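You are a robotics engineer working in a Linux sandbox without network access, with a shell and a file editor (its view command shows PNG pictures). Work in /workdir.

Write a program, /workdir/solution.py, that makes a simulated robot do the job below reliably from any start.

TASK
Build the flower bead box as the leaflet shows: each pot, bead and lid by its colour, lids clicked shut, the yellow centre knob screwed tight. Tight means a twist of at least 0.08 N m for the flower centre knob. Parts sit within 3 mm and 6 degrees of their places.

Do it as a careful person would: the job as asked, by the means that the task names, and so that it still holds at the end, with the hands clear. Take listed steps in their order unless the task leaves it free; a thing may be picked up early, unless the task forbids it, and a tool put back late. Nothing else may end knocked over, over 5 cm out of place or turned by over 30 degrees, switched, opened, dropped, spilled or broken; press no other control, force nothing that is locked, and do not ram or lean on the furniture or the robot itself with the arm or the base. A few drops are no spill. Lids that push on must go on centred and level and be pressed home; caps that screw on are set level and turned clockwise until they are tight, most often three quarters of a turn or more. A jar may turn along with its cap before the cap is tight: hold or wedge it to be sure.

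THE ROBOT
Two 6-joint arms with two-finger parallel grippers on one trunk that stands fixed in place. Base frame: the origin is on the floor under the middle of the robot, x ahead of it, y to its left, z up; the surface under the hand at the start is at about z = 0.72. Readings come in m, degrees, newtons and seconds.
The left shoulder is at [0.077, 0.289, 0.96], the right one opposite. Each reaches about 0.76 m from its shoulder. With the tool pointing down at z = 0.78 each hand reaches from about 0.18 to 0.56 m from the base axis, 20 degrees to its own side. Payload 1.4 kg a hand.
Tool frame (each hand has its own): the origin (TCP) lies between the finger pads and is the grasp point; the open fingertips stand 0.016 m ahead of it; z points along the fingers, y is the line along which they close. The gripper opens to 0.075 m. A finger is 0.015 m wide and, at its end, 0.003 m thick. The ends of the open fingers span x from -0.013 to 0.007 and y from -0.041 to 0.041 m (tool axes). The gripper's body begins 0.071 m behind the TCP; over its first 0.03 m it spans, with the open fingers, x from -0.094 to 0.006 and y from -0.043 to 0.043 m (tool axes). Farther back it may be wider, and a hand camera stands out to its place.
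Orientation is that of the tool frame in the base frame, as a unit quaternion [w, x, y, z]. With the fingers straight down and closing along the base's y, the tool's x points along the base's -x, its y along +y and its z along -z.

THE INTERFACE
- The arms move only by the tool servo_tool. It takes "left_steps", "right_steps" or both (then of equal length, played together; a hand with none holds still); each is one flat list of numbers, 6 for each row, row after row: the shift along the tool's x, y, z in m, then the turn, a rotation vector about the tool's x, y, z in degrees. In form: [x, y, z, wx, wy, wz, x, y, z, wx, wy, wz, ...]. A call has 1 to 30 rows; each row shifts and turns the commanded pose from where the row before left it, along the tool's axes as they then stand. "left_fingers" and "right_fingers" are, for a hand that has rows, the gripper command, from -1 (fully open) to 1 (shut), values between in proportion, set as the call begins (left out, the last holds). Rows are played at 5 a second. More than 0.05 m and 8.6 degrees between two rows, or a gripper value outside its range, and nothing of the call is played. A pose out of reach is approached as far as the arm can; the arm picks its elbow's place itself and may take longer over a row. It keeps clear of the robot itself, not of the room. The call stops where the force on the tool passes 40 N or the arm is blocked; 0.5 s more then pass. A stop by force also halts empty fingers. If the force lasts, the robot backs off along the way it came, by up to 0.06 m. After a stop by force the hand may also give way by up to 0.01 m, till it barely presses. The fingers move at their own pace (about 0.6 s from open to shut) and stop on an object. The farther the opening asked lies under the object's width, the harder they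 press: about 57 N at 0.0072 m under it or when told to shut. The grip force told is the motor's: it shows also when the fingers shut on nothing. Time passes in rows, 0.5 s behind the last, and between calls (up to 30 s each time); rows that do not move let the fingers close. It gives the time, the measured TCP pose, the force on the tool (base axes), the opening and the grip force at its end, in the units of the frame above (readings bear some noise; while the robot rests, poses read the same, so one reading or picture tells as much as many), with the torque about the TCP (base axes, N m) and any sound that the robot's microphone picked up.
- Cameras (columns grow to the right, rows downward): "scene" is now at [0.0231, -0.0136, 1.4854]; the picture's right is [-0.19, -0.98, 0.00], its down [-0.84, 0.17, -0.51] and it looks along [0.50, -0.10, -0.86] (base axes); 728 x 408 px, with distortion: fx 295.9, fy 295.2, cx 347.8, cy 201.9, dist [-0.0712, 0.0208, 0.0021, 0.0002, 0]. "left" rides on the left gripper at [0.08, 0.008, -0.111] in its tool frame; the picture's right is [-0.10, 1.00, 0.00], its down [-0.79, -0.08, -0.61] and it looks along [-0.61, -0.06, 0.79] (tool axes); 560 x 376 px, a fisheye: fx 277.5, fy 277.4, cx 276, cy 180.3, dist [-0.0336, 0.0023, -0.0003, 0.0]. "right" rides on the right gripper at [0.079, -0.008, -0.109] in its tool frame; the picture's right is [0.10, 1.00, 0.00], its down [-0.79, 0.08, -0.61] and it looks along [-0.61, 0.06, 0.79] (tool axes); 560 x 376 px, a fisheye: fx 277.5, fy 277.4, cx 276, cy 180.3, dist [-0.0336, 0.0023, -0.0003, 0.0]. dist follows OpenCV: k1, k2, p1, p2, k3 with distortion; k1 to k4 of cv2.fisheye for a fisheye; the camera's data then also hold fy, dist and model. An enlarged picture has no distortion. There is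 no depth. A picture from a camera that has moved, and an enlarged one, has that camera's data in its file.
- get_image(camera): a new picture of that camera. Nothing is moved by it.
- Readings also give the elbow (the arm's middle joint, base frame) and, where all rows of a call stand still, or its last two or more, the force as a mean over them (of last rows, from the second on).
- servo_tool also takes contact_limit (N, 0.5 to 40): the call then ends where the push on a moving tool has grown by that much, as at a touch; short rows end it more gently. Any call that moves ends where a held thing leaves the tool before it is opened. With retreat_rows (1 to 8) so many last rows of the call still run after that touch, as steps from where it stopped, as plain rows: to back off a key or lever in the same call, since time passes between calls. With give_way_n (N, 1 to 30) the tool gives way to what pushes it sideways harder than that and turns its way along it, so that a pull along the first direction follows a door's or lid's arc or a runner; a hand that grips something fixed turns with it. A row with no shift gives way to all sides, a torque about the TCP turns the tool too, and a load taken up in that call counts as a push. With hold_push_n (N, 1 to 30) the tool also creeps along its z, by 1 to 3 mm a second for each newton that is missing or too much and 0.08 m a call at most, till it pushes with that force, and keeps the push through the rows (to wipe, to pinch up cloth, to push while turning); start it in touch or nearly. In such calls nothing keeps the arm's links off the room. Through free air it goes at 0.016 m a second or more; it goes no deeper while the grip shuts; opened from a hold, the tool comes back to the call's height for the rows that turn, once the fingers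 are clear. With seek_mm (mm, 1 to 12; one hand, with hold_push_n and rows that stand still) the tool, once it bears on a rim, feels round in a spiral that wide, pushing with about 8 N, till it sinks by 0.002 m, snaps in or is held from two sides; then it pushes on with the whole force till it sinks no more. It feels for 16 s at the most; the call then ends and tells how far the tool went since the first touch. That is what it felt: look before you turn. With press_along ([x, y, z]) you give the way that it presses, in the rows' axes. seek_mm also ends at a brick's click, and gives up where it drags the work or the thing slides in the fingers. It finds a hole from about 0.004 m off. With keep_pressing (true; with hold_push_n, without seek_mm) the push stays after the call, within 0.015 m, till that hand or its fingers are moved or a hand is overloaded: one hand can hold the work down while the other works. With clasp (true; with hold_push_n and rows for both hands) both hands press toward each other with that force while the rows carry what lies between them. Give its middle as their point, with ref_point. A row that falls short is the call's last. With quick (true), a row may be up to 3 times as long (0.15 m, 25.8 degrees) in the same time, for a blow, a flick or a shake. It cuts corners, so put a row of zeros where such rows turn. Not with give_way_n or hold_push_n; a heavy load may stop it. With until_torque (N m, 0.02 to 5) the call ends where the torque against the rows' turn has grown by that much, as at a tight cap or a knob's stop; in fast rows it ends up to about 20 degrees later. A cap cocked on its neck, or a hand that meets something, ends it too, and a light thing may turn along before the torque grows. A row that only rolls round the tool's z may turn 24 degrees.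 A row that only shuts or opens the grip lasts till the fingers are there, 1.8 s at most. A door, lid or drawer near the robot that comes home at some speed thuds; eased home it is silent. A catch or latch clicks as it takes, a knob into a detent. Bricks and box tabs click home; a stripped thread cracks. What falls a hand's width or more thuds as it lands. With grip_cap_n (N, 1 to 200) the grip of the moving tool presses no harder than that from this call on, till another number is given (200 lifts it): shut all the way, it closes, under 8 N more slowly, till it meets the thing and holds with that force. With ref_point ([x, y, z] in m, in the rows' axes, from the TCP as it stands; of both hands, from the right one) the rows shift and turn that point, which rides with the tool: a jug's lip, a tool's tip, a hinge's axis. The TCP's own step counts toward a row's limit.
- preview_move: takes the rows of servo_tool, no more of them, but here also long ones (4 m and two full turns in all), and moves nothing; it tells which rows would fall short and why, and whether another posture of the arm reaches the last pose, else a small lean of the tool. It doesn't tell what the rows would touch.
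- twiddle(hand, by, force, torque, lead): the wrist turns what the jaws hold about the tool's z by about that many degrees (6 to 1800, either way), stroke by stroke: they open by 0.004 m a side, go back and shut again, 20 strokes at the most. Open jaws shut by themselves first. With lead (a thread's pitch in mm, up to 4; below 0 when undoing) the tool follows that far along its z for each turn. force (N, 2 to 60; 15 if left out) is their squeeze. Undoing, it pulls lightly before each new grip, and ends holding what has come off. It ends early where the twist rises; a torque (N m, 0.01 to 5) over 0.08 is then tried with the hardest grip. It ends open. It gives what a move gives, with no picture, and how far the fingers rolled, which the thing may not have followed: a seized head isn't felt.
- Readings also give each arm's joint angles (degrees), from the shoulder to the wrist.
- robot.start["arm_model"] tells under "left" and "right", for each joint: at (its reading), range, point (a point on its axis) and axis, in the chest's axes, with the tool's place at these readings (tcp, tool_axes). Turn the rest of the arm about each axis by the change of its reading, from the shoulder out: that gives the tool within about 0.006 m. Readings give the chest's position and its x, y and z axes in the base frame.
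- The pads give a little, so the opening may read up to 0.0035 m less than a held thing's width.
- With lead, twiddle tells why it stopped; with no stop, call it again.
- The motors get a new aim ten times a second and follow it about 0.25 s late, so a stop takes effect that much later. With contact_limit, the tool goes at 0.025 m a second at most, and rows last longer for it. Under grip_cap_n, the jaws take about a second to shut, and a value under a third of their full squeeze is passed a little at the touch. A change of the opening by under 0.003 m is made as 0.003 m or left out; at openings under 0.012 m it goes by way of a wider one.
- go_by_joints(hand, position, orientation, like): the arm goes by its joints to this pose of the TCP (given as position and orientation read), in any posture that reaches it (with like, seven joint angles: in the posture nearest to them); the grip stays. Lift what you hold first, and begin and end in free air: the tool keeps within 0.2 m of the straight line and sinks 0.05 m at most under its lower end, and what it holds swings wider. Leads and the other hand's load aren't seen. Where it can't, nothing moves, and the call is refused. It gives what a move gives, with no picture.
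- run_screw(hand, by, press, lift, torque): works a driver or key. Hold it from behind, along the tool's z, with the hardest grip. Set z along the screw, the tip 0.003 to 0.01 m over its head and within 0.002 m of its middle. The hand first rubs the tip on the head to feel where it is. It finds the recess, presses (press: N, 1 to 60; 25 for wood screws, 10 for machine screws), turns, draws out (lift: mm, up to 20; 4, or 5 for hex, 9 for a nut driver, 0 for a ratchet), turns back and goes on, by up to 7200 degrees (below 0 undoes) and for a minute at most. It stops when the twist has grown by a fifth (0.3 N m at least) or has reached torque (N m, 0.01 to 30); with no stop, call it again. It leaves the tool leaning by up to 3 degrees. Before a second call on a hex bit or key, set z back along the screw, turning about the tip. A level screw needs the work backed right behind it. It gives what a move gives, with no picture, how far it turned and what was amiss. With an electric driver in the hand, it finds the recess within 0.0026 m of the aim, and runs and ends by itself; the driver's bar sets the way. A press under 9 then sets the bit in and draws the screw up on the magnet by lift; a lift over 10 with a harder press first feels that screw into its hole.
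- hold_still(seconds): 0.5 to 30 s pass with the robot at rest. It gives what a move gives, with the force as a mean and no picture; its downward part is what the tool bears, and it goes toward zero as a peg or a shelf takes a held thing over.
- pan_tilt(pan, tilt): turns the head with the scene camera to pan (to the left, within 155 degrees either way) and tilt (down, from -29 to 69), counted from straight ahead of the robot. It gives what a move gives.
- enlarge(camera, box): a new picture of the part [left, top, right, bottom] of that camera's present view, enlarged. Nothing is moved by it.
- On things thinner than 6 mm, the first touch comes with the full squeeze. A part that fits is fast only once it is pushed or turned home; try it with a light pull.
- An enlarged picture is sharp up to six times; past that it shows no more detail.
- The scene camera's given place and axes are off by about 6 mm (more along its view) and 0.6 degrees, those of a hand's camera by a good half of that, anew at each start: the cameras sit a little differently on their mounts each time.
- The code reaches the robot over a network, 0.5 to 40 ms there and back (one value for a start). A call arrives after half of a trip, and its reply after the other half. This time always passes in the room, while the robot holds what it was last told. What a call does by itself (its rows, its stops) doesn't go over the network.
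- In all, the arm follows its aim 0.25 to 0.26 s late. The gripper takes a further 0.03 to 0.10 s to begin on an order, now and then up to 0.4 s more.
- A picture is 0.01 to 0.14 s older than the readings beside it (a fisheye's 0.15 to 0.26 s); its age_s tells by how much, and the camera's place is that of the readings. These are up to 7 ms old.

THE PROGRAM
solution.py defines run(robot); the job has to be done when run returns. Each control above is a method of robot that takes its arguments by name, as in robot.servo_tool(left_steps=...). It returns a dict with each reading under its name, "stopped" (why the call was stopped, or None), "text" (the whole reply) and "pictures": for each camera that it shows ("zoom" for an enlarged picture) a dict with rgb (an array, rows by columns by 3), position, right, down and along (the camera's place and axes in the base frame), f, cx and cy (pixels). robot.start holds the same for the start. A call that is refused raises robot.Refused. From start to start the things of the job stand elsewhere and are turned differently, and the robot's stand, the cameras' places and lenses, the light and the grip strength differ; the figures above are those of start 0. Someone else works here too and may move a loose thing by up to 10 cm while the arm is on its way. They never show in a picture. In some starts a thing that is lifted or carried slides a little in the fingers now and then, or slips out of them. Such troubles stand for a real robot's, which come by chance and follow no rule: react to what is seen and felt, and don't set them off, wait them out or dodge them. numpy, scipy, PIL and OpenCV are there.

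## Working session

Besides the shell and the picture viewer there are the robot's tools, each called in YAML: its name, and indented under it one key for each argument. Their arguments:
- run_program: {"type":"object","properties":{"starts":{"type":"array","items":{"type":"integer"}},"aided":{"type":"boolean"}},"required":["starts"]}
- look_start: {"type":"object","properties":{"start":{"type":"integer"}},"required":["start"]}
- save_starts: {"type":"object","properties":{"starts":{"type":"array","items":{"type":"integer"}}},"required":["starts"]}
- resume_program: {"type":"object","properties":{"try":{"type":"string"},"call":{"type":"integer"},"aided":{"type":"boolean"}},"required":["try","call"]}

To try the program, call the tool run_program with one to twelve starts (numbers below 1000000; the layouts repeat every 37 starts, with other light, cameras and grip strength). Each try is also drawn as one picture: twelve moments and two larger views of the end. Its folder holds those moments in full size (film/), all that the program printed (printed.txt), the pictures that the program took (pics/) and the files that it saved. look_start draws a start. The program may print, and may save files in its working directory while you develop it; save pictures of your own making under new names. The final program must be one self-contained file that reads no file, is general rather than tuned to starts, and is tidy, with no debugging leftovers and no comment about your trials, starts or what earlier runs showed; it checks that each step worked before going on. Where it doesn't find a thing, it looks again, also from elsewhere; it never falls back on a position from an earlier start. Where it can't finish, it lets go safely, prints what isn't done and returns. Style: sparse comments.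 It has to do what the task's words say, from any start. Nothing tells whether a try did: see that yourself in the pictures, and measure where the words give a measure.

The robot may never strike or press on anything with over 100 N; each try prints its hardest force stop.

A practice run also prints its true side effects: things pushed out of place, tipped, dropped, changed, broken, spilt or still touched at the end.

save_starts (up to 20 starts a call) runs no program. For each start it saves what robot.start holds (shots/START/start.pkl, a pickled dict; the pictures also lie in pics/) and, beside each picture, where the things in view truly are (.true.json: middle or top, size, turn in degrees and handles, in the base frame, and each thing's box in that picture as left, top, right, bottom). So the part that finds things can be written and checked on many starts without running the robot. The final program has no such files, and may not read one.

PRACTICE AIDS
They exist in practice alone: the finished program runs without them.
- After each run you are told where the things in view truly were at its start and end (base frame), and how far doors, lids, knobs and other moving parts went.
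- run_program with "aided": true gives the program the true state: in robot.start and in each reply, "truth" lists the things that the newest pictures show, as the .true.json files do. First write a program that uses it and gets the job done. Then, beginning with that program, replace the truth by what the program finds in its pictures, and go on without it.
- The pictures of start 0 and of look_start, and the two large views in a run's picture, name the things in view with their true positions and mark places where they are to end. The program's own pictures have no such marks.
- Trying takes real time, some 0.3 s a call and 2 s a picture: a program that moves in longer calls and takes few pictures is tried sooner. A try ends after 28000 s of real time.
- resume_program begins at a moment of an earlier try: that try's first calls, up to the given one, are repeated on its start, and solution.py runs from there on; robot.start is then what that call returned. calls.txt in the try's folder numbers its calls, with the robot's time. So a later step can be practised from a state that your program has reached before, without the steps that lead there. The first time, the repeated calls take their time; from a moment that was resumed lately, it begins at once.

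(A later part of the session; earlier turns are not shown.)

```bash
cd /workdir && cat src/80_steps.py
```

```text
# ---------------------------------------------------------------- the leaflet's steps

# Heights above a part's place, in mm: where it first meets the foot, how far it is lowered, and how far it must get.
ENTRY = {"pot": (6.5, 0.5, 4.5), "bead": (19.0, 12.0, 15.5), "lid": (5.8, 2.5, 4.6), "knob": (9.0, 6.0, 8.4)}
PLAY = {"pot": 0.9 * MM, "bead": 1.0 * MM, "lid": 0.75 * MM, "knob": 0.75 * MM}  # how far out of line it may enter
TWIST = 0.18  # N m beyond the wrist's own friction; 0.08 is tight


def seated(part, off, slack=1):
    """Whether a pose, relative to the part's place, counts as in place."""
    aside, height, tilt, yaw = np.array([apart(origin(off), (0, 0)) / MM, abs(off[2, 3]) / MM,
                                         90 - abs(90 - tilt_of(off)), abs(yaw_of(off))]) / slack
    if part.kind == "bead":
        return aside < 3 and height < 3 and tilt < 15
    return aside < 2.6 and height < (3 if part.kind == "lid" else 2) and tilt < 2.5 and (yaw < 5 or part.kind == "knob")


class Job(Worker):
    def __init__(self, robot):
        super().__init__(robot)
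        self.site = None  # where the foot was stood
        self.clicked = set()
        self.askew = self.tight = False  # the knob

    def prepare(self):
        self.survey()
        for arm in self.arms:
            if not arm.sightings:
                self.scan(0.29, 0.13 * arm.side)
                if not arm.find_fingertips():
                    raise Trouble("the fingertips are not seen")
                self.calibrate(arm, ((0, 10), (45, 15), (90, 0), (0, 30), (-45, 5), (-85, 10)))

    def place_foot(self):
        """Stands the foot where both hands reach all its seats, clear of the mat's edge."""
        table = self.table
        x = min(0.335, table.front - 0.098) if table.front > 0.385 else table.front + 0.068

        def in_the_way(y):
            return [part for part, T in sorted(table.others(self.foot), key=lambda item: -item[1][0, 3])
                    if apart(origin(T), (x, y)) < 0.112 + RADIUS[part.kind] or T[0, 3] < HIDDEN - 0.01]

        def trouble_at(y):
            swing = max(len(self.plan.sweep(arm, np.array([x + 0.015, y, MAT + HOME["knob"]]))) for arm in self.arms)
            return len(in_the_way(y)) + 20 * abs(y) + 3 * (swing < 40)

        y = min(np.arange(-0.03, 0.031, 0.01), key=trouble_at)
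        self.plan.site = site = shift(x, y, table.surface((x, y)))
        for part in in_the_way(y):
            self.set_aside(part)
        if apart(origin(self.foot.pose), (x, y)) > 0.015:
            yaws = 72 * np.floor(yaw_of(self.foot.pose) / 72) + np.array([0, 72])
            self.set_down(*self.bring(self.foot, lambda: site @ turn("z", yaws), False))
            self.survey()
        if apart(origin(self.foot.pose), (x, y)) > 0.025:
            raise Trouble("the foot does not stand in its place")
        for arm in self.arms[::-1]:
            self.calibrate(arm, ((80, 0), (0, -10), (-80, 0)))
        self.site, self.plan.site = site, None

    def measure(self, picture, part, home):
        """The part's pose in the picture relative to a place on the foot, and how well it fits there."""
        place = self.foot.pose @ home
        T, quality = picture.locate(part.shape, place, 3 * MM, 0.012, YAWS.get(part.kind, (-2, 2)))
        show("fitted %s" % part, picture, T, quality)  #D
        if part.kind == "bead":
            T = picture.slide(T, place[2, 3])
        return inv(place) @ T, quality

    def check_pot(self, picture, pot):
        place = self.table.where(pot)
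        T, quality = picture.locate(pot.shape, place, 3 * MM, 0, (-2, 2), slack=(2e-3, 2e-3, 3e-5, 0.05, 0.05, 2))
        show("seated %s" % pot, picture, T, quality)  #D
        if quality < 0.66:
            pot.fitted, pot.pose = None, place
            raise Trouble("the %s has left its seat" % pot)

    def line_up(self, arm, spun, height, aside):
        """Brings the held part to hang just over its place; gives the tool's pose with the part in place."""
        part = arm.load

        def goal(over):
            return self.carrying(arm, raised(self.foot.pose @ part.home, over) @ turn("z", spun)) @ shift(aside)

        def underside():
            return origin(arm.held) - inv(arm.pose)[:3, 2] * REST[part.kind]

        arm.travel(goal(height + 0.02), self.floor(arm), 0.025)
        picture = self.gauge(arm)
        if part.kind in ("bead", "lid"):
            self.check_pot(picture, self.table.parts["pot", part.colour])
        arm.move(goal(height + 5 * MM), 0.008)
        for tries in range(6):
            arm.settle(goal(height), underside(), PLAY[part.kind] * 0.65, 1.2, 1.0 * MM, 8)
            self.gauge(arm, weight=0.3)
            miss = apply(goal(height), underside()) - apply(arm.pose, underside())
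            log("  miss", miss * 1e3, rotvec(goal(0) @ inv(arm.pose)).round(1))  #D
            worst = max(np.hypot(*miss[:2]) / PLAY[part.kind], abs(miss[2]) / (2 * MM),
                        tilt_of(goal(0) @ inv(arm.pose)) / (4 if part.kind == "bead" else 2))
            if worst < 1 + 0.1 * tries:
                return goal(0), underside()
            if tries % 2:
                arm.anchor()
        raise Trouble("the %s does not line up" % part)

    def insert(self, arm, spun):
        """Lowers the held part into its place in short steps, keeping in line."""
        part = arm.load
        entry, end, needed = np.array(ENTRY[part.kind]) * MM
        for aside in np.array([0, 1.1, -1.1]) * PLAY[part.kind]:  # its distance from the camera is the least sure
            goal, point = self.line_up(arm, spun, entry + (3.5 if part.kind == "bead" else 2.5) * MM, aside)
            friction = arm.stick.copy()
            for height in np.linspace(entry, end, int((entry - end) / (2.5 * MM)) + 2):
                arm.settle(raised(goal, height), point, 0.7 * MM, 2.0, 1.0 * MM, 3)
                if (apply(arm.pose, point) - apply(goal, point))[2] > height + 3 * MM:
                    break
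            if (apply(arm.pose, point) - apply(goal, point))[2] > needed - MM:
                arm.push(3)
            arm.stick = friction
            self.gauge(arm, weight=0.3)
            off = origin(inv(self.foot.pose @ part.home) @ arm.pose @ arm.held)
            log("  sunk", off * 1e3, "by arm", (apply(arm.pose, point) - apply(goal, point)) * 1e3)  #D
            if off[2] < needed and np.hypot(*off[:2]) < 3 * MM:
                return
            arm.move(raised(arm.pose, 0.02), 0.008)
        raise Trouble("the %s does not go in" % part)

    def click(self, arm):
        """Sets the held lid on and pushes, harder and harder, until it is heard to snap in."""
        lid, before = arm.load, arm.snaps
        for _ in range(3):
            self.insert(arm, 0)
            try:
                for force in range(10, 35, 3):
                    if arm.snaps == before and lid not in self.clicked:
                        arm.push(force)
                        log("  press", force, arm.reply[arm.hand + "_wrist_force"], origin(inv(self.foot.pose @ lid.home) @ arm.pose @ arm.held) * 1e3)  #D
                arm.play([arm.q] * 2)
            except Trouble:
                if arm.snaps == before:
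                    raise
                arm.set_gap(arm.gap + 12 * MM)
                arm.regain()
            if arm.snaps > before or lid in self.clicked:
                return self.clicked.add(lid)
            arm.move(raised(arm.pose, 0.02), 0.008)
        raise Trouble("the %s does not click" % lid)

    def inspect(self, arm, part, from_here=True):
        """Checks from up to three sides that the part sits in its place."""
        place = origin(self.foot.pose @ part.home)
        views = self.plan.views(arm, place + [0, 0, 0.02], ((0, -20), (70, -10), (-70, -10)), 0.15)[:2]
        for view in [None] * (from_here or not views) + views:
            if view is not None:
                self.use(arm)
                arm.travel(view, CARRY + 0.025, gap=OPEN)
            picture = self.gauge(arm, place)
            off, quality = self.measure(picture, part, part.home)
            log("FITTED", part, quality, (origin(off) * 1e3).round(2), rotvec(off).round(1))  #D
            if quality > 0.55 and seated(part, off):
                part.fitted = part.home
                return True
        T, quality = self.find(picture, part, self.foot.pose @ part.home, 18 * MM, 0.04)
        part.pose = T if quality > 0.55 else None
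        return False

    def fit(self, part):
        def goals():
            return self.foot.pose @ part.home @ turn("z", np.arange(0, 360, 15 if part.kind == "bead" else 360))

        near = part.pose is not None and apart(origin(part.pose), origin(goals()[0])) < 8 * MM
        if near and (part.kind != "lid" or part in self.clicked):
            if self.inspect(self.arms[int(part.pose[1, 3] < 0)], part, False):
                return
        arm, target = self.bring(part, goals, True)
        if part.kind == "lid":
            self.click(arm)
        else:
            self.insert(arm, yaw_of(inv(goals()[0]) @ target) if part.kind == "bead" else 0)
        self.release(arm, 4.5 * MM if part.kind == "bead" else 12 * MM)
        if not self.inspect(arm, part):
            raise Trouble("the %s does not sit in its place" % part)

    def swing(self, arm):
        yaws = self.plan.sweep(arm, origin(self.foot.pose @ self.table.knob.home))
        if len(yaws) < 12:
            raise Trouble("no room to turn the knob")
        return yaws[0], yaws[-1]

    def start_knob(self):
        """Sets the knob on the stud and gives it a first turn; gives the arm that holds it."""
        knob = self.table.knob
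        arm, _ = self.bring(knob, lambda: self.foot.pose @ knob.home @ turn("z", np.arange(0, 360, 12)), True)
        first, last = self.swing(arm)
        self.insert(arm, first - 10 - yaw_of(self.foot.pose) - yaw_of(arm.grip) + yaw_of(KNOB_GRIP))
        knob.fitted, arm.load = inv(self.foot.pose) @ arm.pose @ arm.held, None
        arm.follow(self.arc(arm, first - 10, last), 0.035, push=5)
        return arm

    def arc(self, arm, start, end, over=0.0):
        centre = origin(self.foot.pose @ shift(z=self.table.knob.fitted[2, 3] + over))
        yaws = np.linspace(start, end, int(abs(start - end) / 3) + 2)
        return arm.joints(shift(*centre) @ turn("z", yaws) @ KNOB_GRIP)

    def regrip(self, arm, first):
        """Opens, turns the hand back, measures the knob and takes it again; gives the hand's yaw."""
        knob = self.table.knob
        if apart(origin(arm.pose), origin(self.foot.pose)) < 0.01 and arm.pose[2, 3] < self.foot.pose[2, 3] + 0.075:
            arm.ease(52 * MM)
            now = first - (first - yaw_of(arm.pose @ inv(KNOB_GRIP)) + 30) % 360 + 30
            arm.follow(np.vstack([arm.q, self.arc(arm, now, first - 15, 4 * MM)]), 0.038)
            arm.anchor()
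        else:
            self.use(arm)
            arm.travel(arm.true(self.arc(arm, first - 15, first - 15, 0.03)[0]), CARRY + 0.04, gap=52 * MM)
        picture = self.gauge(arm)
        on_axis = shift(z=knob.fitted[2, 3])
        off, quality = self.measure(picture, knob, on_axis)
        log("KNOB", quality, origin(on_axis @ off) * 1e3, tilt_of(off), yaw_of(self.foot.pose))  #D
        if quality < 0.55 or apart(origin(off), (0, 0)) > 3 * MM or tilt_of(off) > 4:
            if self.askew:  # seen twice: only then is it safe to lift
                knob.fitted, knob.pose = None, self.foot.pose @ on_axis @ off
            self.askew = not self.askew
            raise Trouble("the knob does not sit on the stud")
        self.askew = False
        knob.fitted = on_axis @ shift(z=off[2, 3]) @ turn("z", yaw_of(off))
        yaw = first - (first - yaw_of(self.foot.pose @ knob.fitted)) % 36
        goal = arm.true(self.arc(arm, yaw, yaw)[0])
        arm.move(raised(goal, 1.5 * MM), 0.03)
        arm.settle(raised(goal, MM), within=1.6 * MM, tilt=2, tries=5)
        arm.shut(SQUEEZE["knob"])
        if abs(arm.gap - 30.5 * MM) > 4 * MM:
            raise Trouble("the fingers did not close on the knob")
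        return yaw

    def stroke(self, arm, start, end, step, push, idle):
        """Turns the knob in steps until the twist rises over the idle one; tells whether it did."""
        stops = np.linspace(start, end, int((start - end) / step) + 2)
        for start, end in zip(stops, stops[1:]):
            arm.follow(self.arc(arm, start, end), 0.038, push=push)
            twist = arm.reply[arm.hand + "_moment"][2]
            log("  turn", arm.q[5].round(), (arm.aim - arm.q)[5].round(2), twist, arm.reply[arm.hand + "_wrist_force"])  #D
            if twist - np.median(idle) > TWIST:
                arm.play([arm.aim] * 5)
                log("  again", (arm.aim - arm.q)[5].round(2), arm.reply[arm.hand + "_moment"][2], np.median(idle))  #D
                if arm.reply[arm.hand + "_moment"][2] - np.median(idle) > 0.85 * TWIST:
                    return True
            elif twist - np.median(idle) < TWIST / 2.5:
                idle.append(twist)
        return False

    def screw_knob(self):
        """Turns the knob down stroke by stroke, pressing harder if it does not sink or the foot turns along."""
        knob = self.table.knob
        if knob.fitted is None:
            arm = self.start_knob()
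        else:
            arm = max(self.arms, key=lambda arm: len(self.plan.sweep(arm, origin(self.table.where(knob)))))
        first, last = self.swing(arm)
        idle, heights, push, turned = [0.07], [], 5, 0
        for _ in range(30):
            heading = yaw_of(self.foot.pose)
            yaw = self.regrip(arm, first)
            heights.append(knob.fitted[2, 3] - HOME["knob"])
            low = heights[-1] < 1.3 * MM
            stalled = not low and turned > 400 and heights[0] - heights[-1] < 0.5 * MM
            turned += yaw - last
            if stalled or abs(wrap(heading - yaw_of(self.foot.pose))) > 4:
                push = min(push + 3, 14)
            if self.stroke(arm, yaw, last, 10 if low else 100, push, idle) and low:
                arm.ease(52 * MM)
                arm.move(raised(arm.pose, 0.03), 0.01)
                self.tight = self.inspect(arm, knob)
                if self.tight:
                    return
                raise Trouble("the knob does not sit in its place")
        raise Trouble("the knob does not get tight")

    def undone(self):
        """What is left of the job, in the leaflet's order."""
        parts = [self.table.parts[kind, colour] for kind in ("pot", "bead", "lid") for colour in COLOURS]
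        bare = all(part.fitted is None for part in parts)
        astray = self.site is None or bare and apart(origin(self.foot.pose), origin(self.site)) > 0.03
        return ([("finding the parts", self.prepare)] * (not all(arm.sightings for arm in self.arms))
                + [("the foot", self.place_foot)] * bool(astray)
                + [("the %s" % part, functools.partial(self.fit, part)) for part in parts if part.fitted is None]
                + [("the knob", self.screw_knob)] * (not self.tight))

    def build(self):
        failures, upset = collections.Counter(), False
        while self.undone():
            name, step = self.undone()[0]
            log("STEP", name, "real", round(time.time() - T0), "cpu", round(time.process_time()))  #D
            try:
                self.plan.whim = 1.5 * max(failures[name] - 1, 0)
                if upset:
                    self.recover()
                else:
                    step()
                    checkpoint(self, name.replace(" ", ""))  #D
                upset = False
            except Trouble as trouble:
                print("Trouble with %s: %s" % (name, trouble))
                log("TROUBLE", trouble)  #D
                failures[name] += 1
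                upset = True
                if failures[name] > 7:
                    raise

    def let_go(self):
        """Leaves nothing in the hands and draws them back."""
        for arm in self.arms:
            for action in (arm.regain, lambda: arm.load and self.put_away(arm),
                           lambda: arm.set_gap(arm.gap + 12 * MM), lambda: self.park(arm)):
                try:
                    action()
                except (Trouble, self.robot.Refused):
                    pass


def run(robot):
    job = Job(robot)
    try:
        job.build()
        print("The box is built.")
    except (Trouble, robot.Refused) as trouble:
        print("Stopped: %s. Not done: %s." % (trouble, ", ".join(name for name, _ in job.undone())))
    finally:
        job.let_go()
```

```bash
cd /workdir && cat src/40_arm.py
```

```text
# ---------------------------------------------------------------- one arm

JOINTS = [0, 1, 3, 4, 5, 6]
OPEN = 75 * MM
DOWN = turn("y", 180)
PLATE = (0.163, 0.766, 0.868)  # the robot's own mounting plate: front edge, underside and top
TIP = np.array([0, 0, 10 * MM])
STIFFNESS = np.array([80, 80, 80, 20, 9, 9])  # of the joints, in N m per radian
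FRICTION = np.array([0.65, 0.85, 1.15, 0.8, 0.95, 0.87])  # in degrees by which the aim must lead
RESPONSE = np.array([0.84, 1.15, 1.0, 0.77, 0.82, 0.8])  # travel for each degree of a pulse beyond that


def tool(position, yaw, lean=0.0):
    """The tool pointing down, its camera on the near side at yaw 0; a lean points it ahead."""
    return shift(*position) @ turn("z", yaw) @ turn("y", -np.asarray(lean)) @ DOWN


def off_plate(points):
    x, z = points[..., 0], points[..., 2]
    return np.maximum(x - PLATE[0], np.maximum(PLATE[1] - z, z - PLATE[2])).min(-1)


def above(T, height):
    """A tool pose raised; close to the plate, it draws away from it as well."""
    return shift(np.clip(PLATE[0] + 0.045 - T[..., 0, 3], 0, 0.8 * height), 0, height) @ T


class Arm:
    def __init__(self, robot, hand):
        self.robot, self.hand = robot, hand
        self.side = 1 if hand == "left" else -1
        model = robot.start["arm_model"][hand]
        at, limits, point, axis = (np.array(model[k])[JOINTS] for k in ("at", "range", "point", "axis"))
        chest = np.array(robot.start["chest position"])[2] * UP
        self.low, self.high = limits.T
        self.base = np.r_[point[0, :2], point[1, 2]] + chest
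        self.offset = apart(point[1], point[0])
        upper, fore = point[2] - point[1], point[3] - point[2]
        self.links = np.linalg.norm([upper, fore, np.cross(point[4] - point[3], axis[4])], axis=1)
        self.bend = at[2] - np.degrees(np.arccos(unit(upper) @ unit(fore)))
        self.reach = np.zeros(3)
        self.reach = apply(inv(self.forward(at)), np.array(model["tcp"]) + chest)
        self.aim = at
        self.error = np.zeros(12)  # joint zeros, base shift, camera tilt
        self.lens_shift = np.zeros(3)
        self.sightings = []
        self.stick = np.zeros((2, 6))  # friction learnt on the spot: alike both ways, and one-sided
        self.snaps = 0
        self.read(robot.start)
        self.lens = Picture(robot.start["pictures"][hand])
        self.lens_mount = inv(self.reading) @ self.lens.pose
        self.white = self.lens.white
        self.load = None  # the part in the fingers, and how it is held:
        self.held = self.trust = self.grip = self.stance = self.width = self.spare = None

    # ---- kinematics

    def forward(self, q):
        q = np.moveaxis(np.asarray(q, float), -1, 0)
        (a, b, c), s = self.links, self.side
        return (shift(*self.base) @ turn("z", -s * q[0]) @ shift(self.offset) @ turn("y", q[1]) @ shift(z=a)
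                @ turn("y", q[2] - self.bend) @ shift(z=b) @ turn("y", q[3] + self.bend) @ shift(z=c)
                @ turn("x", s * (90 - q[4])) @ turn("z", -s * q[5]) @ shift(*self.reach))

    def backward(self, T):
        """Joint angles for tool poses; NaN where they are out of reach."""
        a, b, c = self.links
        wrist = origin(T @ shift(*-self.reach)) - self.base
        azimuth = np.degrees(np.arctan2(wrist[..., 1], wrist[..., 0]))
        R = turn("z", -azimuth) @ T
        pitch = np.arctan2(R[..., 0, 2], R[..., 2, 2]) % (2 * np.pi)
        r = np.hypot(wrist[..., 0], wrist[..., 1]) - self.offset - c * np.sin(pitch)
        z = wrist[..., 2] - c * np.cos(pitch)
        cosine = (r * r + z * z - a * a - b * b) / (2 * a * b)
        elbow = np.arccos(np.where(np.abs(cosine) < 1, cosine, np.nan))
        q2 = np.degrees(np.arctan2(r, z) - np.arctan2(b * np.sin(elbow), a + b * np.cos(elbow)))
        q3 = np.degrees(elbow) + self.bend
        q5 = 90 + self.side * np.degrees(np.arcsin(np.clip(R[..., 1, 2], -1, 1)))
        q6 = self.side * np.degrees(np.arctan2(-R[..., 1, 0], R[..., 1, 1]))
        return np.stack([-self.side * azimuth, q2, q3, np.degrees(pitch) - q2 - q3, q5, q6], -1)

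    def true(self, q, error=None):
        error = self.error if error is None else error
        return shift(*error[6:9] * MM) @ self.forward(q + error[:6])

    def joints(self, T):
        return self.backward(shift(*-self.error[6:9] * MM) @ T) - self.error[:6]

    def room(self, q):
        """Degrees to the nearest joint limit or to a straight elbow."""
        low = np.maximum(self.low, [-180, -180, self.bend + 12, -180, -180, -180])
        return np.nan_to_num(np.minimum(q - low, self.high - q).min(-1), nan=-90)

    @property
    def pose(self):
        return self.true(self.q)

    def read(self, reply):
        """Takes a reply in; the pose reading refines the coarser joint readings."""
        self.reply = reply
        self.gap = reply[self.hand + "_finger_gap"]
        self.snaps += bool(re.search(r"heard:.*(snap|click)", reply["text"]))
        w, x, y, z = reply[self.hand + "_orientation"]
        T = shift(*reply[self.hand + "_position"])
        T[:3, :3] = Rotation.from_quat([x, y, z, w]).as_matrix()
        q = np.array(reply[self.hand + "_joint angles"])[JOINTS]
        near = self.forward(q + np.vstack([np.zeros(6), np.eye(6) * 0.01]))
        e = np.c_[(origin(T) - origin(near)) / 6e-5, rotvec(T @ inv(near)) / 0.04]
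        J = (e[0] - e[1:]).T / 0.01
        self.q = q + np.linalg.solve(J.T @ J + np.eye(6) / 0.03 ** 2, J.T @ e[0])
        self.reading = placed(self.forward(self.q), origin(T))

    # ---- camera

    def lens_fix(self, error=None):
        error = self.error if error is None else error
        return shift(*TIP) @ spin(error[9:]) @ shift(*(self.lens_shift - TIP))

    def look(self, centre=None, radius=0.0):
        """A picture from the hand, enlarged round a point if one is given, in calibrated coordinates."""
        if centre is None:
            data = self.robot.get_image(camera=self.hand)["pictures"][self.hand]
        else:
            self.lens.pose = self.pose @ self.lens_fix() @ self.lens_mount
            uv = np.clip(self.lens.project(centre), 12, self.lens.size - 13)
            half = np.minimum(max(radius / self.lens.scale(centre), 45), np.minimum(uv, self.lens.size - 1 - uv))
            box = [int(v) for v in (*(uv - half), *(uv + half))]
            data = self.robot.enlarge(camera=self.hand, box=box)["pictures"]["zoom"]
        picture = Picture(data, self.white)
        log("    drift", ((picture.eye - origin(self.reading @ self.lens_mount)) * 1e3).round(2))  #D
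        picture.pose = self.pose @ self.lens_fix() @ inv(self.reading) @ picture.pose
        body = np.array(list(itertools.product((-94, 6), (-48, 48), (-64, -100)))) * MM
        near, far = (finger(self.gap, s) for s in (1, -1))
        picture.blockers = [planes(p) @ inv(self.pose) for p in (near, far, body)]
        keep_picture(self, data, picture)  #D
        return picture

    def find_fingertips(self):
        """Measures where the camera sits on the hand."""
        picture = self.look(apply(self.pose, TIP), 52 * MM)
        picture.blockers = []
        shape = make_fingertips(self.gap)
        T, quality = picture.locate(shape, self.pose, 14 * MM, 0.12, slack=(0.03, 0.03, 0.03, 0.2, 0.2, 0.2))
        log("fingertips", self.hand, quality, apply(inv(self.pose) @ T, TIP) - TIP)  #D
        if quality > 0.8:
            self.lens_shift -= apply(inv(self.pose) @ T, TIP) - TIP
        return quality > 0.8

    def sighting(self, T):
        return self.q, inv(self.pose @ self.lens_fix()) @ T

    def learn(self, sightings, height, mark, surveyed, spread):
        """Calibrates on a thing seen standing level; gives its last pose in the new calibration."""
        self.sightings += [(*sighting, height, mark, surveyed, spread) for sighting in sightings]
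        q, X, height, marks, surveyed, spread = (np.array(column) for column in zip(*self.sightings))
        same = (marks[:, None] == marks) / spread ** 2
        same /= same.sum(1, keepdims=True)
        first = same.argmax(1)

        def misfit(error):
            P = self.true(q, error) @ self.lens_fix(error) @ X
            xy = origin(P)[:, :2]
            yaw = wrap(yaw_of(P) - yaw_of(P[first]))
            rows = np.c_[(xy - same @ xy) / (0.8 * MM), (origin(P)[:, 2] - height) / (0.8 * MM),
                         np.degrees(P[:, :2, 2]) / 0.2, (yaw - same @ yaw) / 0.25] / spread[:, None]
            anchor = np.nan_to_num(same @ xy - surveyed) / (3 * MM) * np.sqrt(same.diagonal())[:, None]
            return np.r_[rows.ravel(), anchor.ravel(), error / ([2] * 3 + [3] * 3 + [10, 10, 3] + [0.4] * 3)]

        result = least_squares(misfit, self.error, loss="soft_l1", f_scale=2, max_nfev=30)
        self.error = result.x
        log("  learn", self.hand, len(q), self.error.round(1), "last", result.fun[6 * len(q) - 6:6 * len(q)].round(1))  #D
        return self.true(q[-1]) @ self.lens_fix() @ X[-1]

    # ---- motion

    def rows(self, aims):
        rows = []
        for aim in aims:
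            aim = np.clip(aim, self.low + 0.5, self.high - 0.5)
            step = inv(self.forward(self.aim)) @ self.forward(aim)
            n = int(max(np.linalg.norm(origin(step)) / 0.045, np.linalg.norm(rotvec(step)) / 8)) + 1
            poses = self.forward(np.linspace(self.aim, aim, n + 1))
            steps = inv(poses[:-1]) @ poses[1:]
            rows += np.c_[origin(steps), rotvec(steps)].tolist()
            self.aim = aim
        return rows

    def play(self, aims, gap=None, **options):
        if self.aim is None:
            raise Trouble("the %s arm was stopped" % self.hand)
        rows = self.rows(aims)
        if gap is not None:
            options[self.hand + "_fingers"] = float(np.clip(1 - 2 * gap / OPEN, -1, 1))
        for i in range(0, len(rows), 30):
            self.read(self.robot.servo_tool(**{self.hand + "_steps": sum(rows[i:i + 30], [])}, **options))
            note_reply(self)  #D
            if self.reply["stopped"]:
                self.aim = None
                raise Trouble(self.reply["stopped"])
            if "out of reach" in self.reply["text"]:
                self.aim = None
                if not self.anchor() or i + 30 < len(rows):
                    raise Trouble("the %s arm fell short" % self.hand)

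    def anchor(self):
        """Sets the robot's aim to where the arm is. It drifts, and is unknown after a stop."""
        x, y, z, w = Rotation.from_matrix(self.reading[:3, :3]).as_quat()
        aim = self.backward(self.reading)
        try:
            self.read(self.robot.go_by_joints(hand=self.hand, position=origin(self.reading).tolist(),
                                              orientation=[w, x, y, z], like=self.reply[self.hand + "_joint angles"]))
        except self.robot.Refused as refusal:  #D
            log("REFUSED", refusal)  #D
            return False  #D
        except self.robot.Refused:
            return False
        self.aim = None if self.reply["stopped"] else aim
        return self.aim is not None

    def regain(self):
        for _ in range(4):
            if self.aim is None:
                rise = self.reading[:3, :3].T @ [0.002, 0, 0.012]
                self.read(self.robot.servo_tool(**{self.hand + "_steps": [*rise.tolist(), 0.0, 0.0, 0.0] * 4}))
                self.anchor()
        if self.aim is None:
            raise Trouble("the %s arm is stuck" % self.hand)

    def bearing(self, q, force):
        """What to add to the joints' aims so that the fingertips press straight down."""
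        z = apply(self.true(np.asarray(q)[..., None, :] + np.vstack([np.zeros(6), np.eye(6) * 0.01])), [TIP])[..., 0, 2]
        return np.degrees(force * (z[..., :1] - z[..., 1:]) / np.radians(0.01) / STIFFNESS)

    def friction(self, q, way):
        weight = np.sin(np.radians(q)) * [0, 1, 0, 0, 0, 0]  # the shoulder's grows with the arm's reach
        return FRICTION + weight * (1.47 - 0.42 * way) + self.stick[0] + way * self.stick[1]

    def follow(self, path, pace, gap=None, push=0.0):
        """Runs along joint angles, leading each joint by its friction."""
        if not np.isfinite(path).all():
            raise Trouble("out of reach")
        steps = inv(self.forward(path[:-1])) @ self.forward(path[1:])
        length = np.r_[0, np.cumsum(np.maximum(np.linalg.norm(origin(steps), axis=1),
                                               np.linalg.norm(rotvec(steps), axis=1) * 0.005) + 1e-9)]
        t = np.arange(int(length[-1] / pace) + (4 if length[-1] > 2 * pace else 2)) + 0.5
        at = np.r_[0, np.cumsum(np.minimum(np.minimum(t / 2.5, t[::-1] / 3.5), 1))]
        at *= length[-1] / at[-1]
        q = np.stack([np.interp(at, length, path[:, j]) for j in range(6)], 1)
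        rate = np.diff(q, axis=0) / np.diff(at)[:, None] * min(length[-1], 0.03)
        lead = np.tanh(rate / 0.3) * 0.65 * self.friction(q[1:], np.sign(rate))
        q = q + self.bearing(q, push)
        self.play([*(q[1:] + lead), q[-1] + lead[-1], q[-1]], gap)

    def straight(self, start, goal, n=12):
        t = np.linspace(0, 1, n)[:, None]
        poses = self.true(start + t * (self.joints(goal) - start))
        return self.joints(placed(poses, origin(poses[0]) + t * (origin(goal) - origin(poses[0]))))

    def move(self, goal, pace=0.015, gap=None):
        self.follow(self.straight(self.q, goal), pace, gap)

    def plate_room(self, q, points):
        """How far the hand is from the mounting plate, both as it is and as the robot reads it."""
        return np.minimum(*(off_plate(apply(T, points)) for T in (self.true(q), self.forward(q))))

    def travel(self, goal, floor, pace=0.035, gap=None):
        """Goes up to the height floor, across and down to the goal."""
        self.anchor()
        self.stick *= [[0.6], [0.25]]
        start, t = self.pose, np.linspace(0, 1, 30)[:, None]
        for height in floor + np.arange(0, 0.13, 0.02):
            a, b = (above(T, max(height - T[2, 3], 0)) for T in (start, goal))
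            across = self.joints(a) + t * (self.joints(b) - self.joints(a))
            poses = self.true(across)
            even = self.joints(raised(poses, a[2, 3] + t[:, 0] * (b[2, 3] - a[2, 3]) - poses[:, 2, 3]))
            across = np.where((self.room(even) > 0)[:, None], even, across)
            if self.plate_room(across, hand_points(max(self.gap, gap or 0))).min() > -2 * MM:
                path = np.vstack([self.straight(self.q, a), across, self.straight(across[-1], goal)])
                return self.follow(path, pace, gap)
        raise Trouble("no clear way for the %s arm" % self.hand)

    def nudge(self, change):
        """A short pulse past each joint's friction; the friction is learnt from the result."""
        before, way = self.q, np.sign(change) * (np.abs(change) > 0.035)
        beyond = 0.14 * np.log(np.expm1(np.maximum(np.abs(change), 0.03) / RESPONSE / 0.14))
        pulse = way * (self.friction(before, way) + beyond)
        self.play([before + pulse, before + pulse, before + change * np.abs(way)])
        short = np.clip(way * (before + change - self.q), -0.5, 0.5)
        self.stick = np.clip(self.stick + [0.25 * short, 0.45 * short * way], -0.7, 0.7)
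        log("    nudge", change.round(2), (self.q - before).round(2), self.stick[:, 1].round(2))  #D

    def settle(self, goal, point=TIP, within=1.0 * MM, tilt=1.2, depth=None, tries=10):
        """Brings a point of the tool to its goal, if it can with the joints that move most evenly."""
        scale = np.array([within, within, depth or within, tilt, tilt, tilt])
        for _ in range(tries + 1):
            near = self.true(self.q + np.vstack([np.zeros(6), np.eye(6) * 0.01]))
            e = np.c_[apply(goal, point) - apply(near, [point])[:, 0], rotvec(goal @ inv(near))] / scale
            worst = max(np.hypot(*e[0, :2]), np.hypot(*e[0, 3:5]), abs(e[0, 2]), abs(e[0, 5]))
            log("    settle", (e[0] * scale * [1e3, 1e3, 1e3, 1, 1, 1]).round(1))  #D
            if worst < 1 or _ == tries:
                return worst < 1
            weight = np.array([1, 1, 1, 0.15, 0.15, 0.5])
            J = (e[0] - e[1:]).T / 0.01
            for used in ([1, 3, 4, 5], [0, 1, 3, 4, 5], [1, 2, 3, 4, 5], [0, 1, 2, 3, 4, 5]):
                change = np.zeros(6)
                change[used] = np.linalg.lstsq(J[:, used] * weight[:, None], e[0] * weight, rcond=None)[0]
                if np.linalg.norm(e[0] - J @ change) < 0.75:
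                    break
            self.nudge(change * min(1, 2.5 / np.abs(change).max()))

    def push(self, force):
        self.play([self.q + self.bearing(self.q, force)] * 3)

    def ease(self, gap):
        """Stops pushing, then opens."""
        self.play([self.q] * 2)
        self.set_gap(gap)

    def set_gap(self, gap):
        order = {self.hand + "_steps": [0.0] * 6, self.hand + "_fingers": float(np.clip(1 - 2 * gap / OPEN, -1, 1))}
        self.read(self.robot.servo_tool(**order))

    def shut(self, force):
        self.play([self.aim] * 2, 0.0, grip_cap_n=force)
```

```bash
cd /workdir && cat src/10_geom.py src/20_shapes.py src/60_plan.py
```

```text
"""Builds the flower bead box: foot, five pots, five beads, five lids and the centre knob.

Lengths are in metres and angles in degrees. Poses are 4x4 matrices. The scene camera gives the
layout; the hand cameras calibrate the arms and guide every grasp and insertion.
"""
import collections
import functools
import itertools
import re

import cv2
import numpy as np
from scipy.optimize import least_squares
from scipy.spatial import ConvexHull
from scipy.spatial.transform import Rotation

MM = 0.001
TABLE = 0.72
MAT = TABLE + 6 * MM
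COLOURS = ("red", "purple", "blue", "teal", "orange")  # anticlockwise round the foot
UP = np.array([0.0, 0.0, 1.0])


class Trouble(Exception):
    """A step did not go as planned."""


# ---------------------------------------------------------------- geometry

def unit(v):
    return v / (np.linalg.norm(v, axis=-1, keepdims=True) + 1e-12)


def wrap(angle):
    return (angle + 180) % 360 - 180


def shift(x=0.0, y=0.0, z=0.0):
    xyz = np.stack(np.broadcast_arrays(x, y, z), -1)
    T = np.tile(np.eye(4), xyz.shape[:-1] + (1, 1))
    T[..., :3, 3] = xyz
    return T


def turn(axis, angle):
    a = np.radians(angle)
    i, j = {"x": (1, 2), "y": (2, 0), "z": (0, 1)}[axis]
    T = np.tile(np.eye(4), np.shape(a) + (1, 1))
    T[..., i, i] = T[..., j, j] = np.cos(a)
    T[..., j, i] = np.sin(a)
    T[..., i, j] = -np.sin(a)
    return T


def spin(vector):
    T = np.eye(4)
    T[:3, :3] = cv2.Rodrigues(np.radians(np.asarray(vector, float)))[0]
    return T


def rotvec(T):
    return Rotation.from_matrix(T[..., :3, :3]).as_rotvec(degrees=True)


def inv(T):
    return np.linalg.inv(T)


def apply(T, points):
    return np.asarray(points) @ np.swapaxes(T[..., :3, :3], -1, -2) + (
        T[..., :3, 3] if T.ndim == 2 else T[..., None, :3, 3])


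def origin(T):
    return T[..., :3, 3]


def placed(T, position):
    T = T.copy()
    T[..., :3, 3] = position
    return T


def yaw_of(T):
    return np.degrees(np.arctan2(T[..., 1, 0], T[..., 0, 0]))


def tilt_of(T):
    return np.degrees(np.arccos(np.clip(T[..., 2, 2], -1, 1)))


def level(T):
    return shift(*origin(T)) @ turn("z", yaw_of(T))


def raised(T, height):
    return shift(z=height) @ T


def apart(a, b):
    return np.linalg.norm(np.asarray(a)[..., :2] - np.asarray(b)[..., :2], axis=-1)


def circle(radius, n=32):
    a = np.arange(n) * 2 * np.pi / n
    return np.c_[np.cos(a), np.sin(a)] * np.reshape(radius, (-1, 1))


def normals(outline):
    d = unit(np.roll(outline, -1, 0) - outline)
    return np.c_[d[:, 1], -d[:, 0]]


def grow(outline, by):
    n = normals(outline)
    m = np.roll(n, 1, 0)
    return outline + by * (n + m) / (1 + (n * m).sum(1))[:, None]


def lift(outline, *heights):
    return np.vstack([np.c_[outline, np.full(len(outline), z)] for z in heights])


def planes(points):
    return np.unique(ConvexHull(points).equations.round(7), axis=0)
# ---------------------------------------------------------------- shapes

def line(points, step, closed=False, outward=None):
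    """Edge samples: place, direction, and the normal of a face that must be in view (or zero)."""
    rows = []
    ends = np.roll(points, -1, 0) if closed else points[1:]
    for i, (a, b) in enumerate(zip(points, ends)):
        n = max(1, int(round(np.linalg.norm(b - a) / step)))
        face = np.zeros(3) if outward is None else outward[i]
        rows += [np.r_[a + (b - a) * (k + 0.5) / n, unit(b - a), face] for k in range(n)]
    return np.array(rows)


def ring(outline, z, side=0, step=2 * MM):
    """A level edge; side 1 where its wall faces the eye, -1 where it faces away, 0 all round."""
    return line(lift(outline, z), step, True, side * lift(normals(outline), 0))


def moved(E, T):
    return np.c_[apply(T, E[:, :3]), E[:, 3:6] @ T[:3, :3].T, E[:, 6:9] @ T[:3, :3].T]


class Shape:
    def __init__(self, edges, bodies=(), hides=None, skin=None):
        self.fixed, self.skin = np.vstack(edges), skin  # skin: points that show the part's colour
        self.bodies = [planes(b) for b in bodies]
        self.corners = np.vstack(bodies) if bodies else None
        self.solids = self.bodies if hides is None else [planes(b) for b in hides]

    def edges(self, eye):
        return self.fixed

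    def solids_at(self, T):
        return [s @ inv(T) for s in self.solids]

    def distance(self, T, points):
        local = apply(inv(T), points.reshape(-1, 3))
        near = np.min([(local @ b[:, :3].T + b[:, 3]).max(1) for b in self.bodies], 0)
        return near.reshape(points.shape[:-1])


class Bead(Shape):
    """A barrel: its outline moves with the eye. The origin is its middle."""

    def __init__(self, waist=9.63 * MM, flat=6.18 * MM, half=8.24 * MM, mouth=3.54 * MM):
        self.ends = [line(lift(circle(r, 24), half), 1, True) for r in (flat, mouth)]
        self.ends.append(line(lift(circle(flat, 24), -half), 1, True, lift(normals(circle(1, 24)), -0.8)))
        body = np.vstack([lift(circle(flat, 12), half, -half), lift(circle(waist, 12), half / 3, -half / 3)])
        super().__init__(self.ends, [body], [], lift(circle(4.5 * MM, 12), 0, half / 2))
        self.half = half
        self.radii = np.array([waist, waist, half / np.sqrt(1 - (flat / waist) ** 2)])

    def edges(self, eye):
        e = eye / self.radii
        u = unit(np.cross(e, [0.3, 0.9, 0.1]))
        basis = np.array([u, np.cross(unit(e), u)]) * np.sqrt(1 - 1 / (e @ e))
        rim = (circle(1, 48) @ basis + e / (e @ e)) * self.radii
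        E = np.c_[rim, unit(np.roll(rim, -1, 0) - np.roll(rim, 1, 0)), np.zeros((48, 3))]
        from_side = np.vstack([self.ends[2], moved(self.ends[2], turn("x", 180))])
        ends = self.fixed if abs(eye[2]) > 2 * self.half else from_side
        return np.vstack([moved(ends, turn("x", 180 * (eye[2] < 0))), E[np.abs(rim[:, 2]) < 0.95 * self.half]])


ARC = np.radians(np.arange(-6, 7) * 21)
PETAL = np.vstack([np.c_[np.cos(ARC), np.sin(ARC)] * 23, [[-35, 5], [-35, -5]]]) * MM
SEATS = {c: turn("z", 72 * i) @ shift(59 * MM, 0, 11 * MM) for i, c in enumerate(COLOURS)}


def make_pot(height=24 * MM, wall=3.08 * MM):
    edges = [ring(PETAL, height), ring(grow(PETAL, -wall), height), ring(PETAL, 1 * MM, 1)]
    return Shape(edges, [lift(PETAL, 0, height)], skin=lift(grow(PETAL, -2 * wall), height, height / 2))


def make_lid(top=7.5 * MM, under=6.4 * MM, gem=23 * MM, table=4.46 * MM):
    edges = [ring(PETAL, top, -1), ring(PETAL, under, 1), ring(circle(table, 8), gem, step=1 * MM)]
    stone = np.vstack([lift(circle(7.5 * MM, 8), top, 19 * MM), lift(circle(table, 8), gem)])
    return Shape(edges, [lift(PETAL, 0, top), stone], skin=lift(grow(PETAL, -4 * MM), top))


def make_knob(flange=28.1 * MM, thick=2.9 * MM, top=18.2 * MM, grip=15.2 * MM, wave=0.8 * MM):
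    lobes = circle(grip + wave * np.cos(np.arange(80) * np.pi / 4), 80)
    edges = [ring(circle(flange), thick), ring(circle(flange), 0, 1), ring(lobes, top)]
    return Shape(edges, [lift(circle(flange, 16), 0, thick), lift(circle(grip + wave, 16), thick, top)],
                 [lift(circle(grip, 16), thick, top)], lift(circle(grip, 16), thick, top))


def make_foot():
    lobe = np.vstack([ring(circle(33.1 * MM), 9 * MM, step=3 * MM), ring(circle(33.1 * MM), 2 * MM, 1, 3 * MM)])
    seat = np.vstack([ring(circle(11.9 * MM, 24), 11 * MM), lobe[lobe[:, 0] > -3 * MM],
                      ring(grow(PETAL, 3.4 * MM), 16.9 * MM, step=4 * MM),
                      ring(grow(PETAL, 1.85 * MM), 17.35 * MM, step=4 * MM)])
    spots = [T @ shift(z=-11 * MM) for T in SEATS.values()]
    edges = [moved(seat, T) for T in spots] + [ring(circle(12 * MM), 39.6 * MM), ring(circle(3 * MM, 16), 49.7 * MM)]
    post = [lift(circle(12 * MM, 16), 0, 39.6 * MM), lift(circle(4 * MM, 8), 39.6 * MM, 49.7 * MM)]
    return Shape(edges, post + [apply(T, lift(circle(33 * MM, 12), 0, 17 * MM)) for T in spots], post,
                 lift(circle(9 * MM, 12), 20 * MM, 30 * MM))


def make_fingertips(gap):
    lines = (((4, 0, 16), (-4, 0, 16), 1), ((-8, 0, 12), (-20, 0, -3), 2),
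             ((7, 3.54, 12), (7, 6.38, -4), 1.4), ((7, 1.7, 16.1), (7, 2.7, 16.1), 0.25))
    return Shape([line((np.array([a, b]) * MM + [0, gap / 2, 0]) * [1, side, 1], step * MM)
                  for a, b, step in lines for side in (1, -1)])


def finger(gap, side):
    """Points on one finger, in the tool frame, from its tip to its base."""
    points = []
    for s in (0, 3, 7, 12, 18, 26, 36, 48, 62, 77):
        for k in np.linspace(0, 1, 3 + s // 10):
            x = 7 - k * (11 + min(s, 4) + 0.8 * s)
            points += [(x, y, 16 - s) for y in (0, 3 + s * (0.2 + 0.22 * k * min(s / 40, 1)))]
    return (np.array(points) * MM + [0, gap / 2, 0]) * [1, side, 1]


def hand_points(gap):
    body = itertools.product((-96, -44, 6), (-68, 0, 68), (-71, -85, -100))
    camera = itertools.product((62, 100), (-18, 18), (-98, -140))
    motor = lift(circle(38, 8) + [-44, 0], -130, -170, -210)
    return np.vstack([finger(gap, 1), finger(gap, -1), np.vstack([*body, *camera, motor]) * MM])


SHAPES = {"pot": make_pot(), "lid": make_lid(), "bead": Bead(), "knob": make_knob(), "foot": make_foot()}
# ---------------------------------------------------------------- grips and routes

STRETCH = 42  # a lean that serves only to fetch a far part nearer
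LEANS = (-28, -14, 0, 12, 24, 35, STRETCH)
CARRY = 0.79  # what is carried stays above this height
TIP_UP = 65  # degrees by which a lying bead is turned up


class Grips:
    """Ways to hold a kind of part: tool poses in the part's frame."""

    def __init__(self, ways, height, lowest, leans=LEANS, shallow=0.0):
        styles = ((18 * MM, 0, 0), (9 * MM, shallow, 5))  # spare opening, height, cost; the second for tight spots
        rows = [(*way, lean, *style) for way in ways for lean in leans for style in styles]
        self.yaw, x, self.width, cost, self.lean, self.spare, higher, extra = np.array(rows).T
        poses = tool((x, 0, height), self.yaw, self.lean) @ shift(0.5 * MM)
        bottom = apply(poses, finger(0, 1))[..., 2].min(1) - higher
        self.poses = poses @ shift(z=np.maximum((bottom - lowest) / np.cos(np.radians(self.lean)), -15 * MM))
        self.gap, self.cost = np.minimum(self.width + self.spare, OPEN), cost + extra + 6 * (self.lean == STRETCH)
        self.points = np.array([hand_points(g) for g in self.gap])


def round_ways(width, step, first=0):
    return [(a, 0, width, 0) for a in np.arange(first, 360, step)]


GRIPS = {
    "pot": Grips([(side + a, 0, 46 * MM, abs(a) / 30) for side in (0, 180) for a in (-27, -10.5, 0, 10.5, 27)]
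                 + [(a, -6 * MM, 58 * MM, 1.5) for a in (-90, 90)], 17 * MM, 10.5 * MM),
    "lid": Grips(round_ways(14 * MM, 45, 22.5), 16 * MM, 10 * MM),
    "bead": Grips(round_ways(18.7 * MM, 15), 0, -4.5 * MM, (-35, *LEANS), 2 * MM),
    "lying": Grips(round_ways(18.7 * MM, 180) + [(a, 0, 16.5 * MM, 8) for a in (-90, 90)], 0, -4.5 * MM,
                   (-30, -15, 0, 18, 35), 3 * MM),
    "knob": Grips(round_ways(30 * MM, 36), 12 * MM, 6 * MM),
    "foot": Grips(round_ways(24 * MM, 15), 30 * MM, 22 * MM),
}
KNOB_GRIP = GRIPS["knob"].poses[GRIPS["knob"].lean == 0][0]


class Planner:
    def __init__(self, table, arms):
        self.table, self.arms = table, arms
        self.site = None  # where the foot is about to go
        self.whim, self.dice = 0, np.random.default_rng(1)  # after a failure, other ways get a chance

    def effort(self, arm, poses, points, excepted=None, push=0):
        """How awkward each tool pose is; infinite where it is out of reach or hits something."""
        q = arm.joints(poses)
        higher = arm.joints(above(poses, np.maximum(0.825 - poses[..., 2, 3], 0.045)))
        room = np.minimum(arm.room(q), arm.room(higher) + 3)
        cost = np.where(room > 5, (np.maximum(24 - room, 0) / 9) ** 2 + ((180 - tilt_of(poses)) / 20) ** 2, np.inf)
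        cost += np.nan_to_num(np.maximum(arm.bend + 60 - q[..., 2], 0) / 16) ** 2  # a straight elbow wanders
        ok = np.isfinite(cost)
        if not ok.any():
            return cost
        points = np.broadcast_to(points, cost.shape + points.shape[-2:])[ok]
        hand = apply(poses[ok], points)
        clear = np.minimum(arm.plate_room(q[ok], points) + 2 * MM, self.table.back - 0.012 - hand[..., 0].max(1))
        if push:
            cost[ok] += 8 * (off_plate(apply(arm.forward(q[ok] + arm.bearing(q[ok], push)), points)) < 0)
        if excepted is not None:
            floor = np.where(self.table.off_mat(hand) < 2 * MM, MAT, TABLE)
            height = hand[..., 2] - floor
            clear = np.minimum(clear, np.where(points[..., 2] > 0, 2.4 * height, height - 5 * MM).min(1))
            for part, T in self.table.others(*excepted):
                near = (apart(hand, origin(T)) < RADIUS[part.kind] + 0.015) & (hand[..., 2] < T[2, 3] + 0.065)
                distance = np.ones(near.shape)
                distance[near] = part.shape.distance(T, hand[near])
                clear = np.minimum(clear, distance.min(1))
        cost[ok] += np.where(clear > 2 * MM, (np.maximum(10 * MM - clear, 0) / (4 * MM)) ** 2, np.inf)
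        return cost + self.whim * self.dice.random(cost.shape)

    def holding(self, arm, part, poses, check=True, push=0):
        """The effort for each of the part's poses and each grip."""
        grips = GRIPS[part.stance]
        return grips.cost / 2 + self.effort(arm, np.reshape(poses, (-1, 1, 4, 4)) @ grips.poses, grips.points,
                                            [part] if check else None, push)

    def obstacle(self, part):
        """A loose neighbour that leaves no way to take the part, if there is one."""
        grips = GRIPS[part.stance]
        loose = [other for other, _ in self.table.others(part, self.table.foot) if other.fitted is None]
        near = [None] + sorted(loose, key=lambda other: apart(origin(other.pose), origin(part.pose)))[:4]
        for n, other in enumerate(near):
            ignored = [part, *near[:n + 1]]
            costs = [self.effort(arm, part.frame @ grips.poses, grips.points, ignored) for arm in self.arms]
            if np.isfinite(costs).any():
                return other

    def free_spots(self, part):
        """Level places with room round them, for each arm the handiest first."""
        table = self.table
        grid = np.stack(np.meshgrid(np.arange(0.25, 0.52, 0.015), np.arange(-0.45, 0.451, 0.015)), -1).reshape(-1, 2)
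        room = np.full(len(grid), 0.06)
        reserved = [(table.foot, self.site)] if self.site is not None and part.kind != "foot" else []
        for other, T in table.others(part) + reserved:
            room = np.minimum(room, apart(grid, origin(T)) - RADIUS[other.kind] - RADIUS[part.kind])
        ok = (np.abs(table.off_mat(grid)) > RADIUS[part.kind] + 0.018) & (room > 0.025)
        ok &= np.abs(grid[:, 1] - table.mat_centre[1]) < 0.5
        spots = []
        for arm in self.arms:
            cost = np.where(ok, np.abs(apart(grid, arm.base) - 0.35) + 0.25 * apart(grid, origin(part.pose))
                            + 2 * (0.06 - room) + np.maximum(0.28 - grid[:, 0], 0), np.inf)
            for _ in range(3):
                if np.isfinite(cost.min()):
                    p = grid[cost.argmin()]
                    spots.append(shift(*p, table.surface(p) + REST[part.stance]))
                    cost[apart(grid, p) < 0.06] = np.inf
        if not spots:
            raise Trouble("no room for the %s" % part)
        return np.array(spots)

    def spots_for(self, part, away_from=None):
        spots = self.free_spots(part)
        if away_from is not None:
            distance = apart(origin(spots), origin(away_from.pose))
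            spots = spots[distance >= min(0.14, distance.max())]
        return (spots[:, None] @ turn("z", np.arange(0, 360, 30))).reshape(-1, 4, 4)

    def route(self, part, goals, fine):
        """The next leg: (arm, grip, pose to bring the part to, whether that is a goal)."""
        grips = GRIPS[part.stance]
        take = [self.holding(arm, part, part.frame)[0] for arm in self.arms]
        entry = raised(goals, 22 * MM * (fine and part.kind == "bead"))
        give = [self.holding(arm, part, entry, push=28 * (fine and part.kind == "lid")) for arm in self.arms]
        if fine:
            give = [np.where(grips.lean == STRETCH, np.inf, cost) for cost in give]
        if fine and part.kind == "knob":
            swings = [len(self.sweep(arm, origin(goals[0]))) for arm in self.arms]
            upright = grips.lean == 0
            give = [np.where(upright & (n > 16), cost + (60 - n) / 5, np.inf) for n, cost in zip(swings, give)]
        best = np.inf, None
        for arm, a, b in zip(self.arms, take, give):
            goal, grip = np.unravel_index((a + b).argmin(), b.shape)
            best = min(best, ((a + b).min(), (arm, grip, goals[goal], True)), key=lambda item: item[0])
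        if best[0] > 5 + self.whim:
            yaws = turn("z", np.arange(0, 360, 60 if part.stance in ("bead", "knob", "foot") else 15))
            for spot in self.free_spots(part):
                stage = [self.holding(arm, part, spot @ yaws, False) for arm in self.arms]
                onward = np.min([(s + g.min(0)).min(1) for s, g in zip(stage, give)], 0)
                for arm, a, s in zip(self.arms, take, stage):
                    total = 4 + a + s + onward[:, None]
                    i, grip = np.unravel_index(total.argmin(), total.shape)
                    best = min(best, (total.min(), (arm, grip, spot @ yaws[i], False)), key=lambda item: item[0])
        if not np.isfinite(best[0]):
            raise Trouble("no way to bring the %s" % part)
        log("route", part, best[0], best[1][0].hand, "grip", grips.yaw[best[1][1]], grips.lean[best[1][1]], origin(best[1][2]), yaw_of(best[1][2]), best[1][3])  #D
        return best[1]

    def sweep(self, arm, centre):
        """The hand's yaws, in clockwise order, through which it can turn the knob."""
        yaws = np.degrees(np.arctan2(*(centre - arm.base)[1::-1])) + np.arange(124, -125, -4)
        poses = shift(*centre) @ turn("z", yaws) @ KNOB_GRIP
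        ok = np.isfinite(self.effort(arm, poses, hand_points(52 * MM))) & (arm.room(arm.joints(poses)) > 10)
        runs = [list(run) for good, run in itertools.groupby(range(len(yaws)), ok.item) if good]
        return yaws[max(runs, key=len, default=[])]

    def views(self, arm, point, ways, distance=0.26):
        """Tool poses from which the hand camera sees a point; for each roll the nearest lean that works."""
        ahead = np.degrees(np.arctan2(*(point - arm.base)[1::-1]))
        sight = origin(arm.lens_mount) + np.array([-0.42, 0, 0.91]) * distance
        found = []
        for roll, wish in ways:
            leans = np.array(sorted(range(-25, 41, 5), key=lambda lean: abs(lean - wish)))
            poses = tool(point, ahead + roll, leans) @ shift(*-sight)
            poses = raised(poses, np.maximum(CARRY + 0.02 + 0.1 * distance - poses[:, 2, 3], 0))
            good = np.isfinite(self.effort(arm, poses, hand_points(OPEN))) & (arm.room(arm.joints(poses)) > 10)
            found += list(poses[good][:1])
        return found
```

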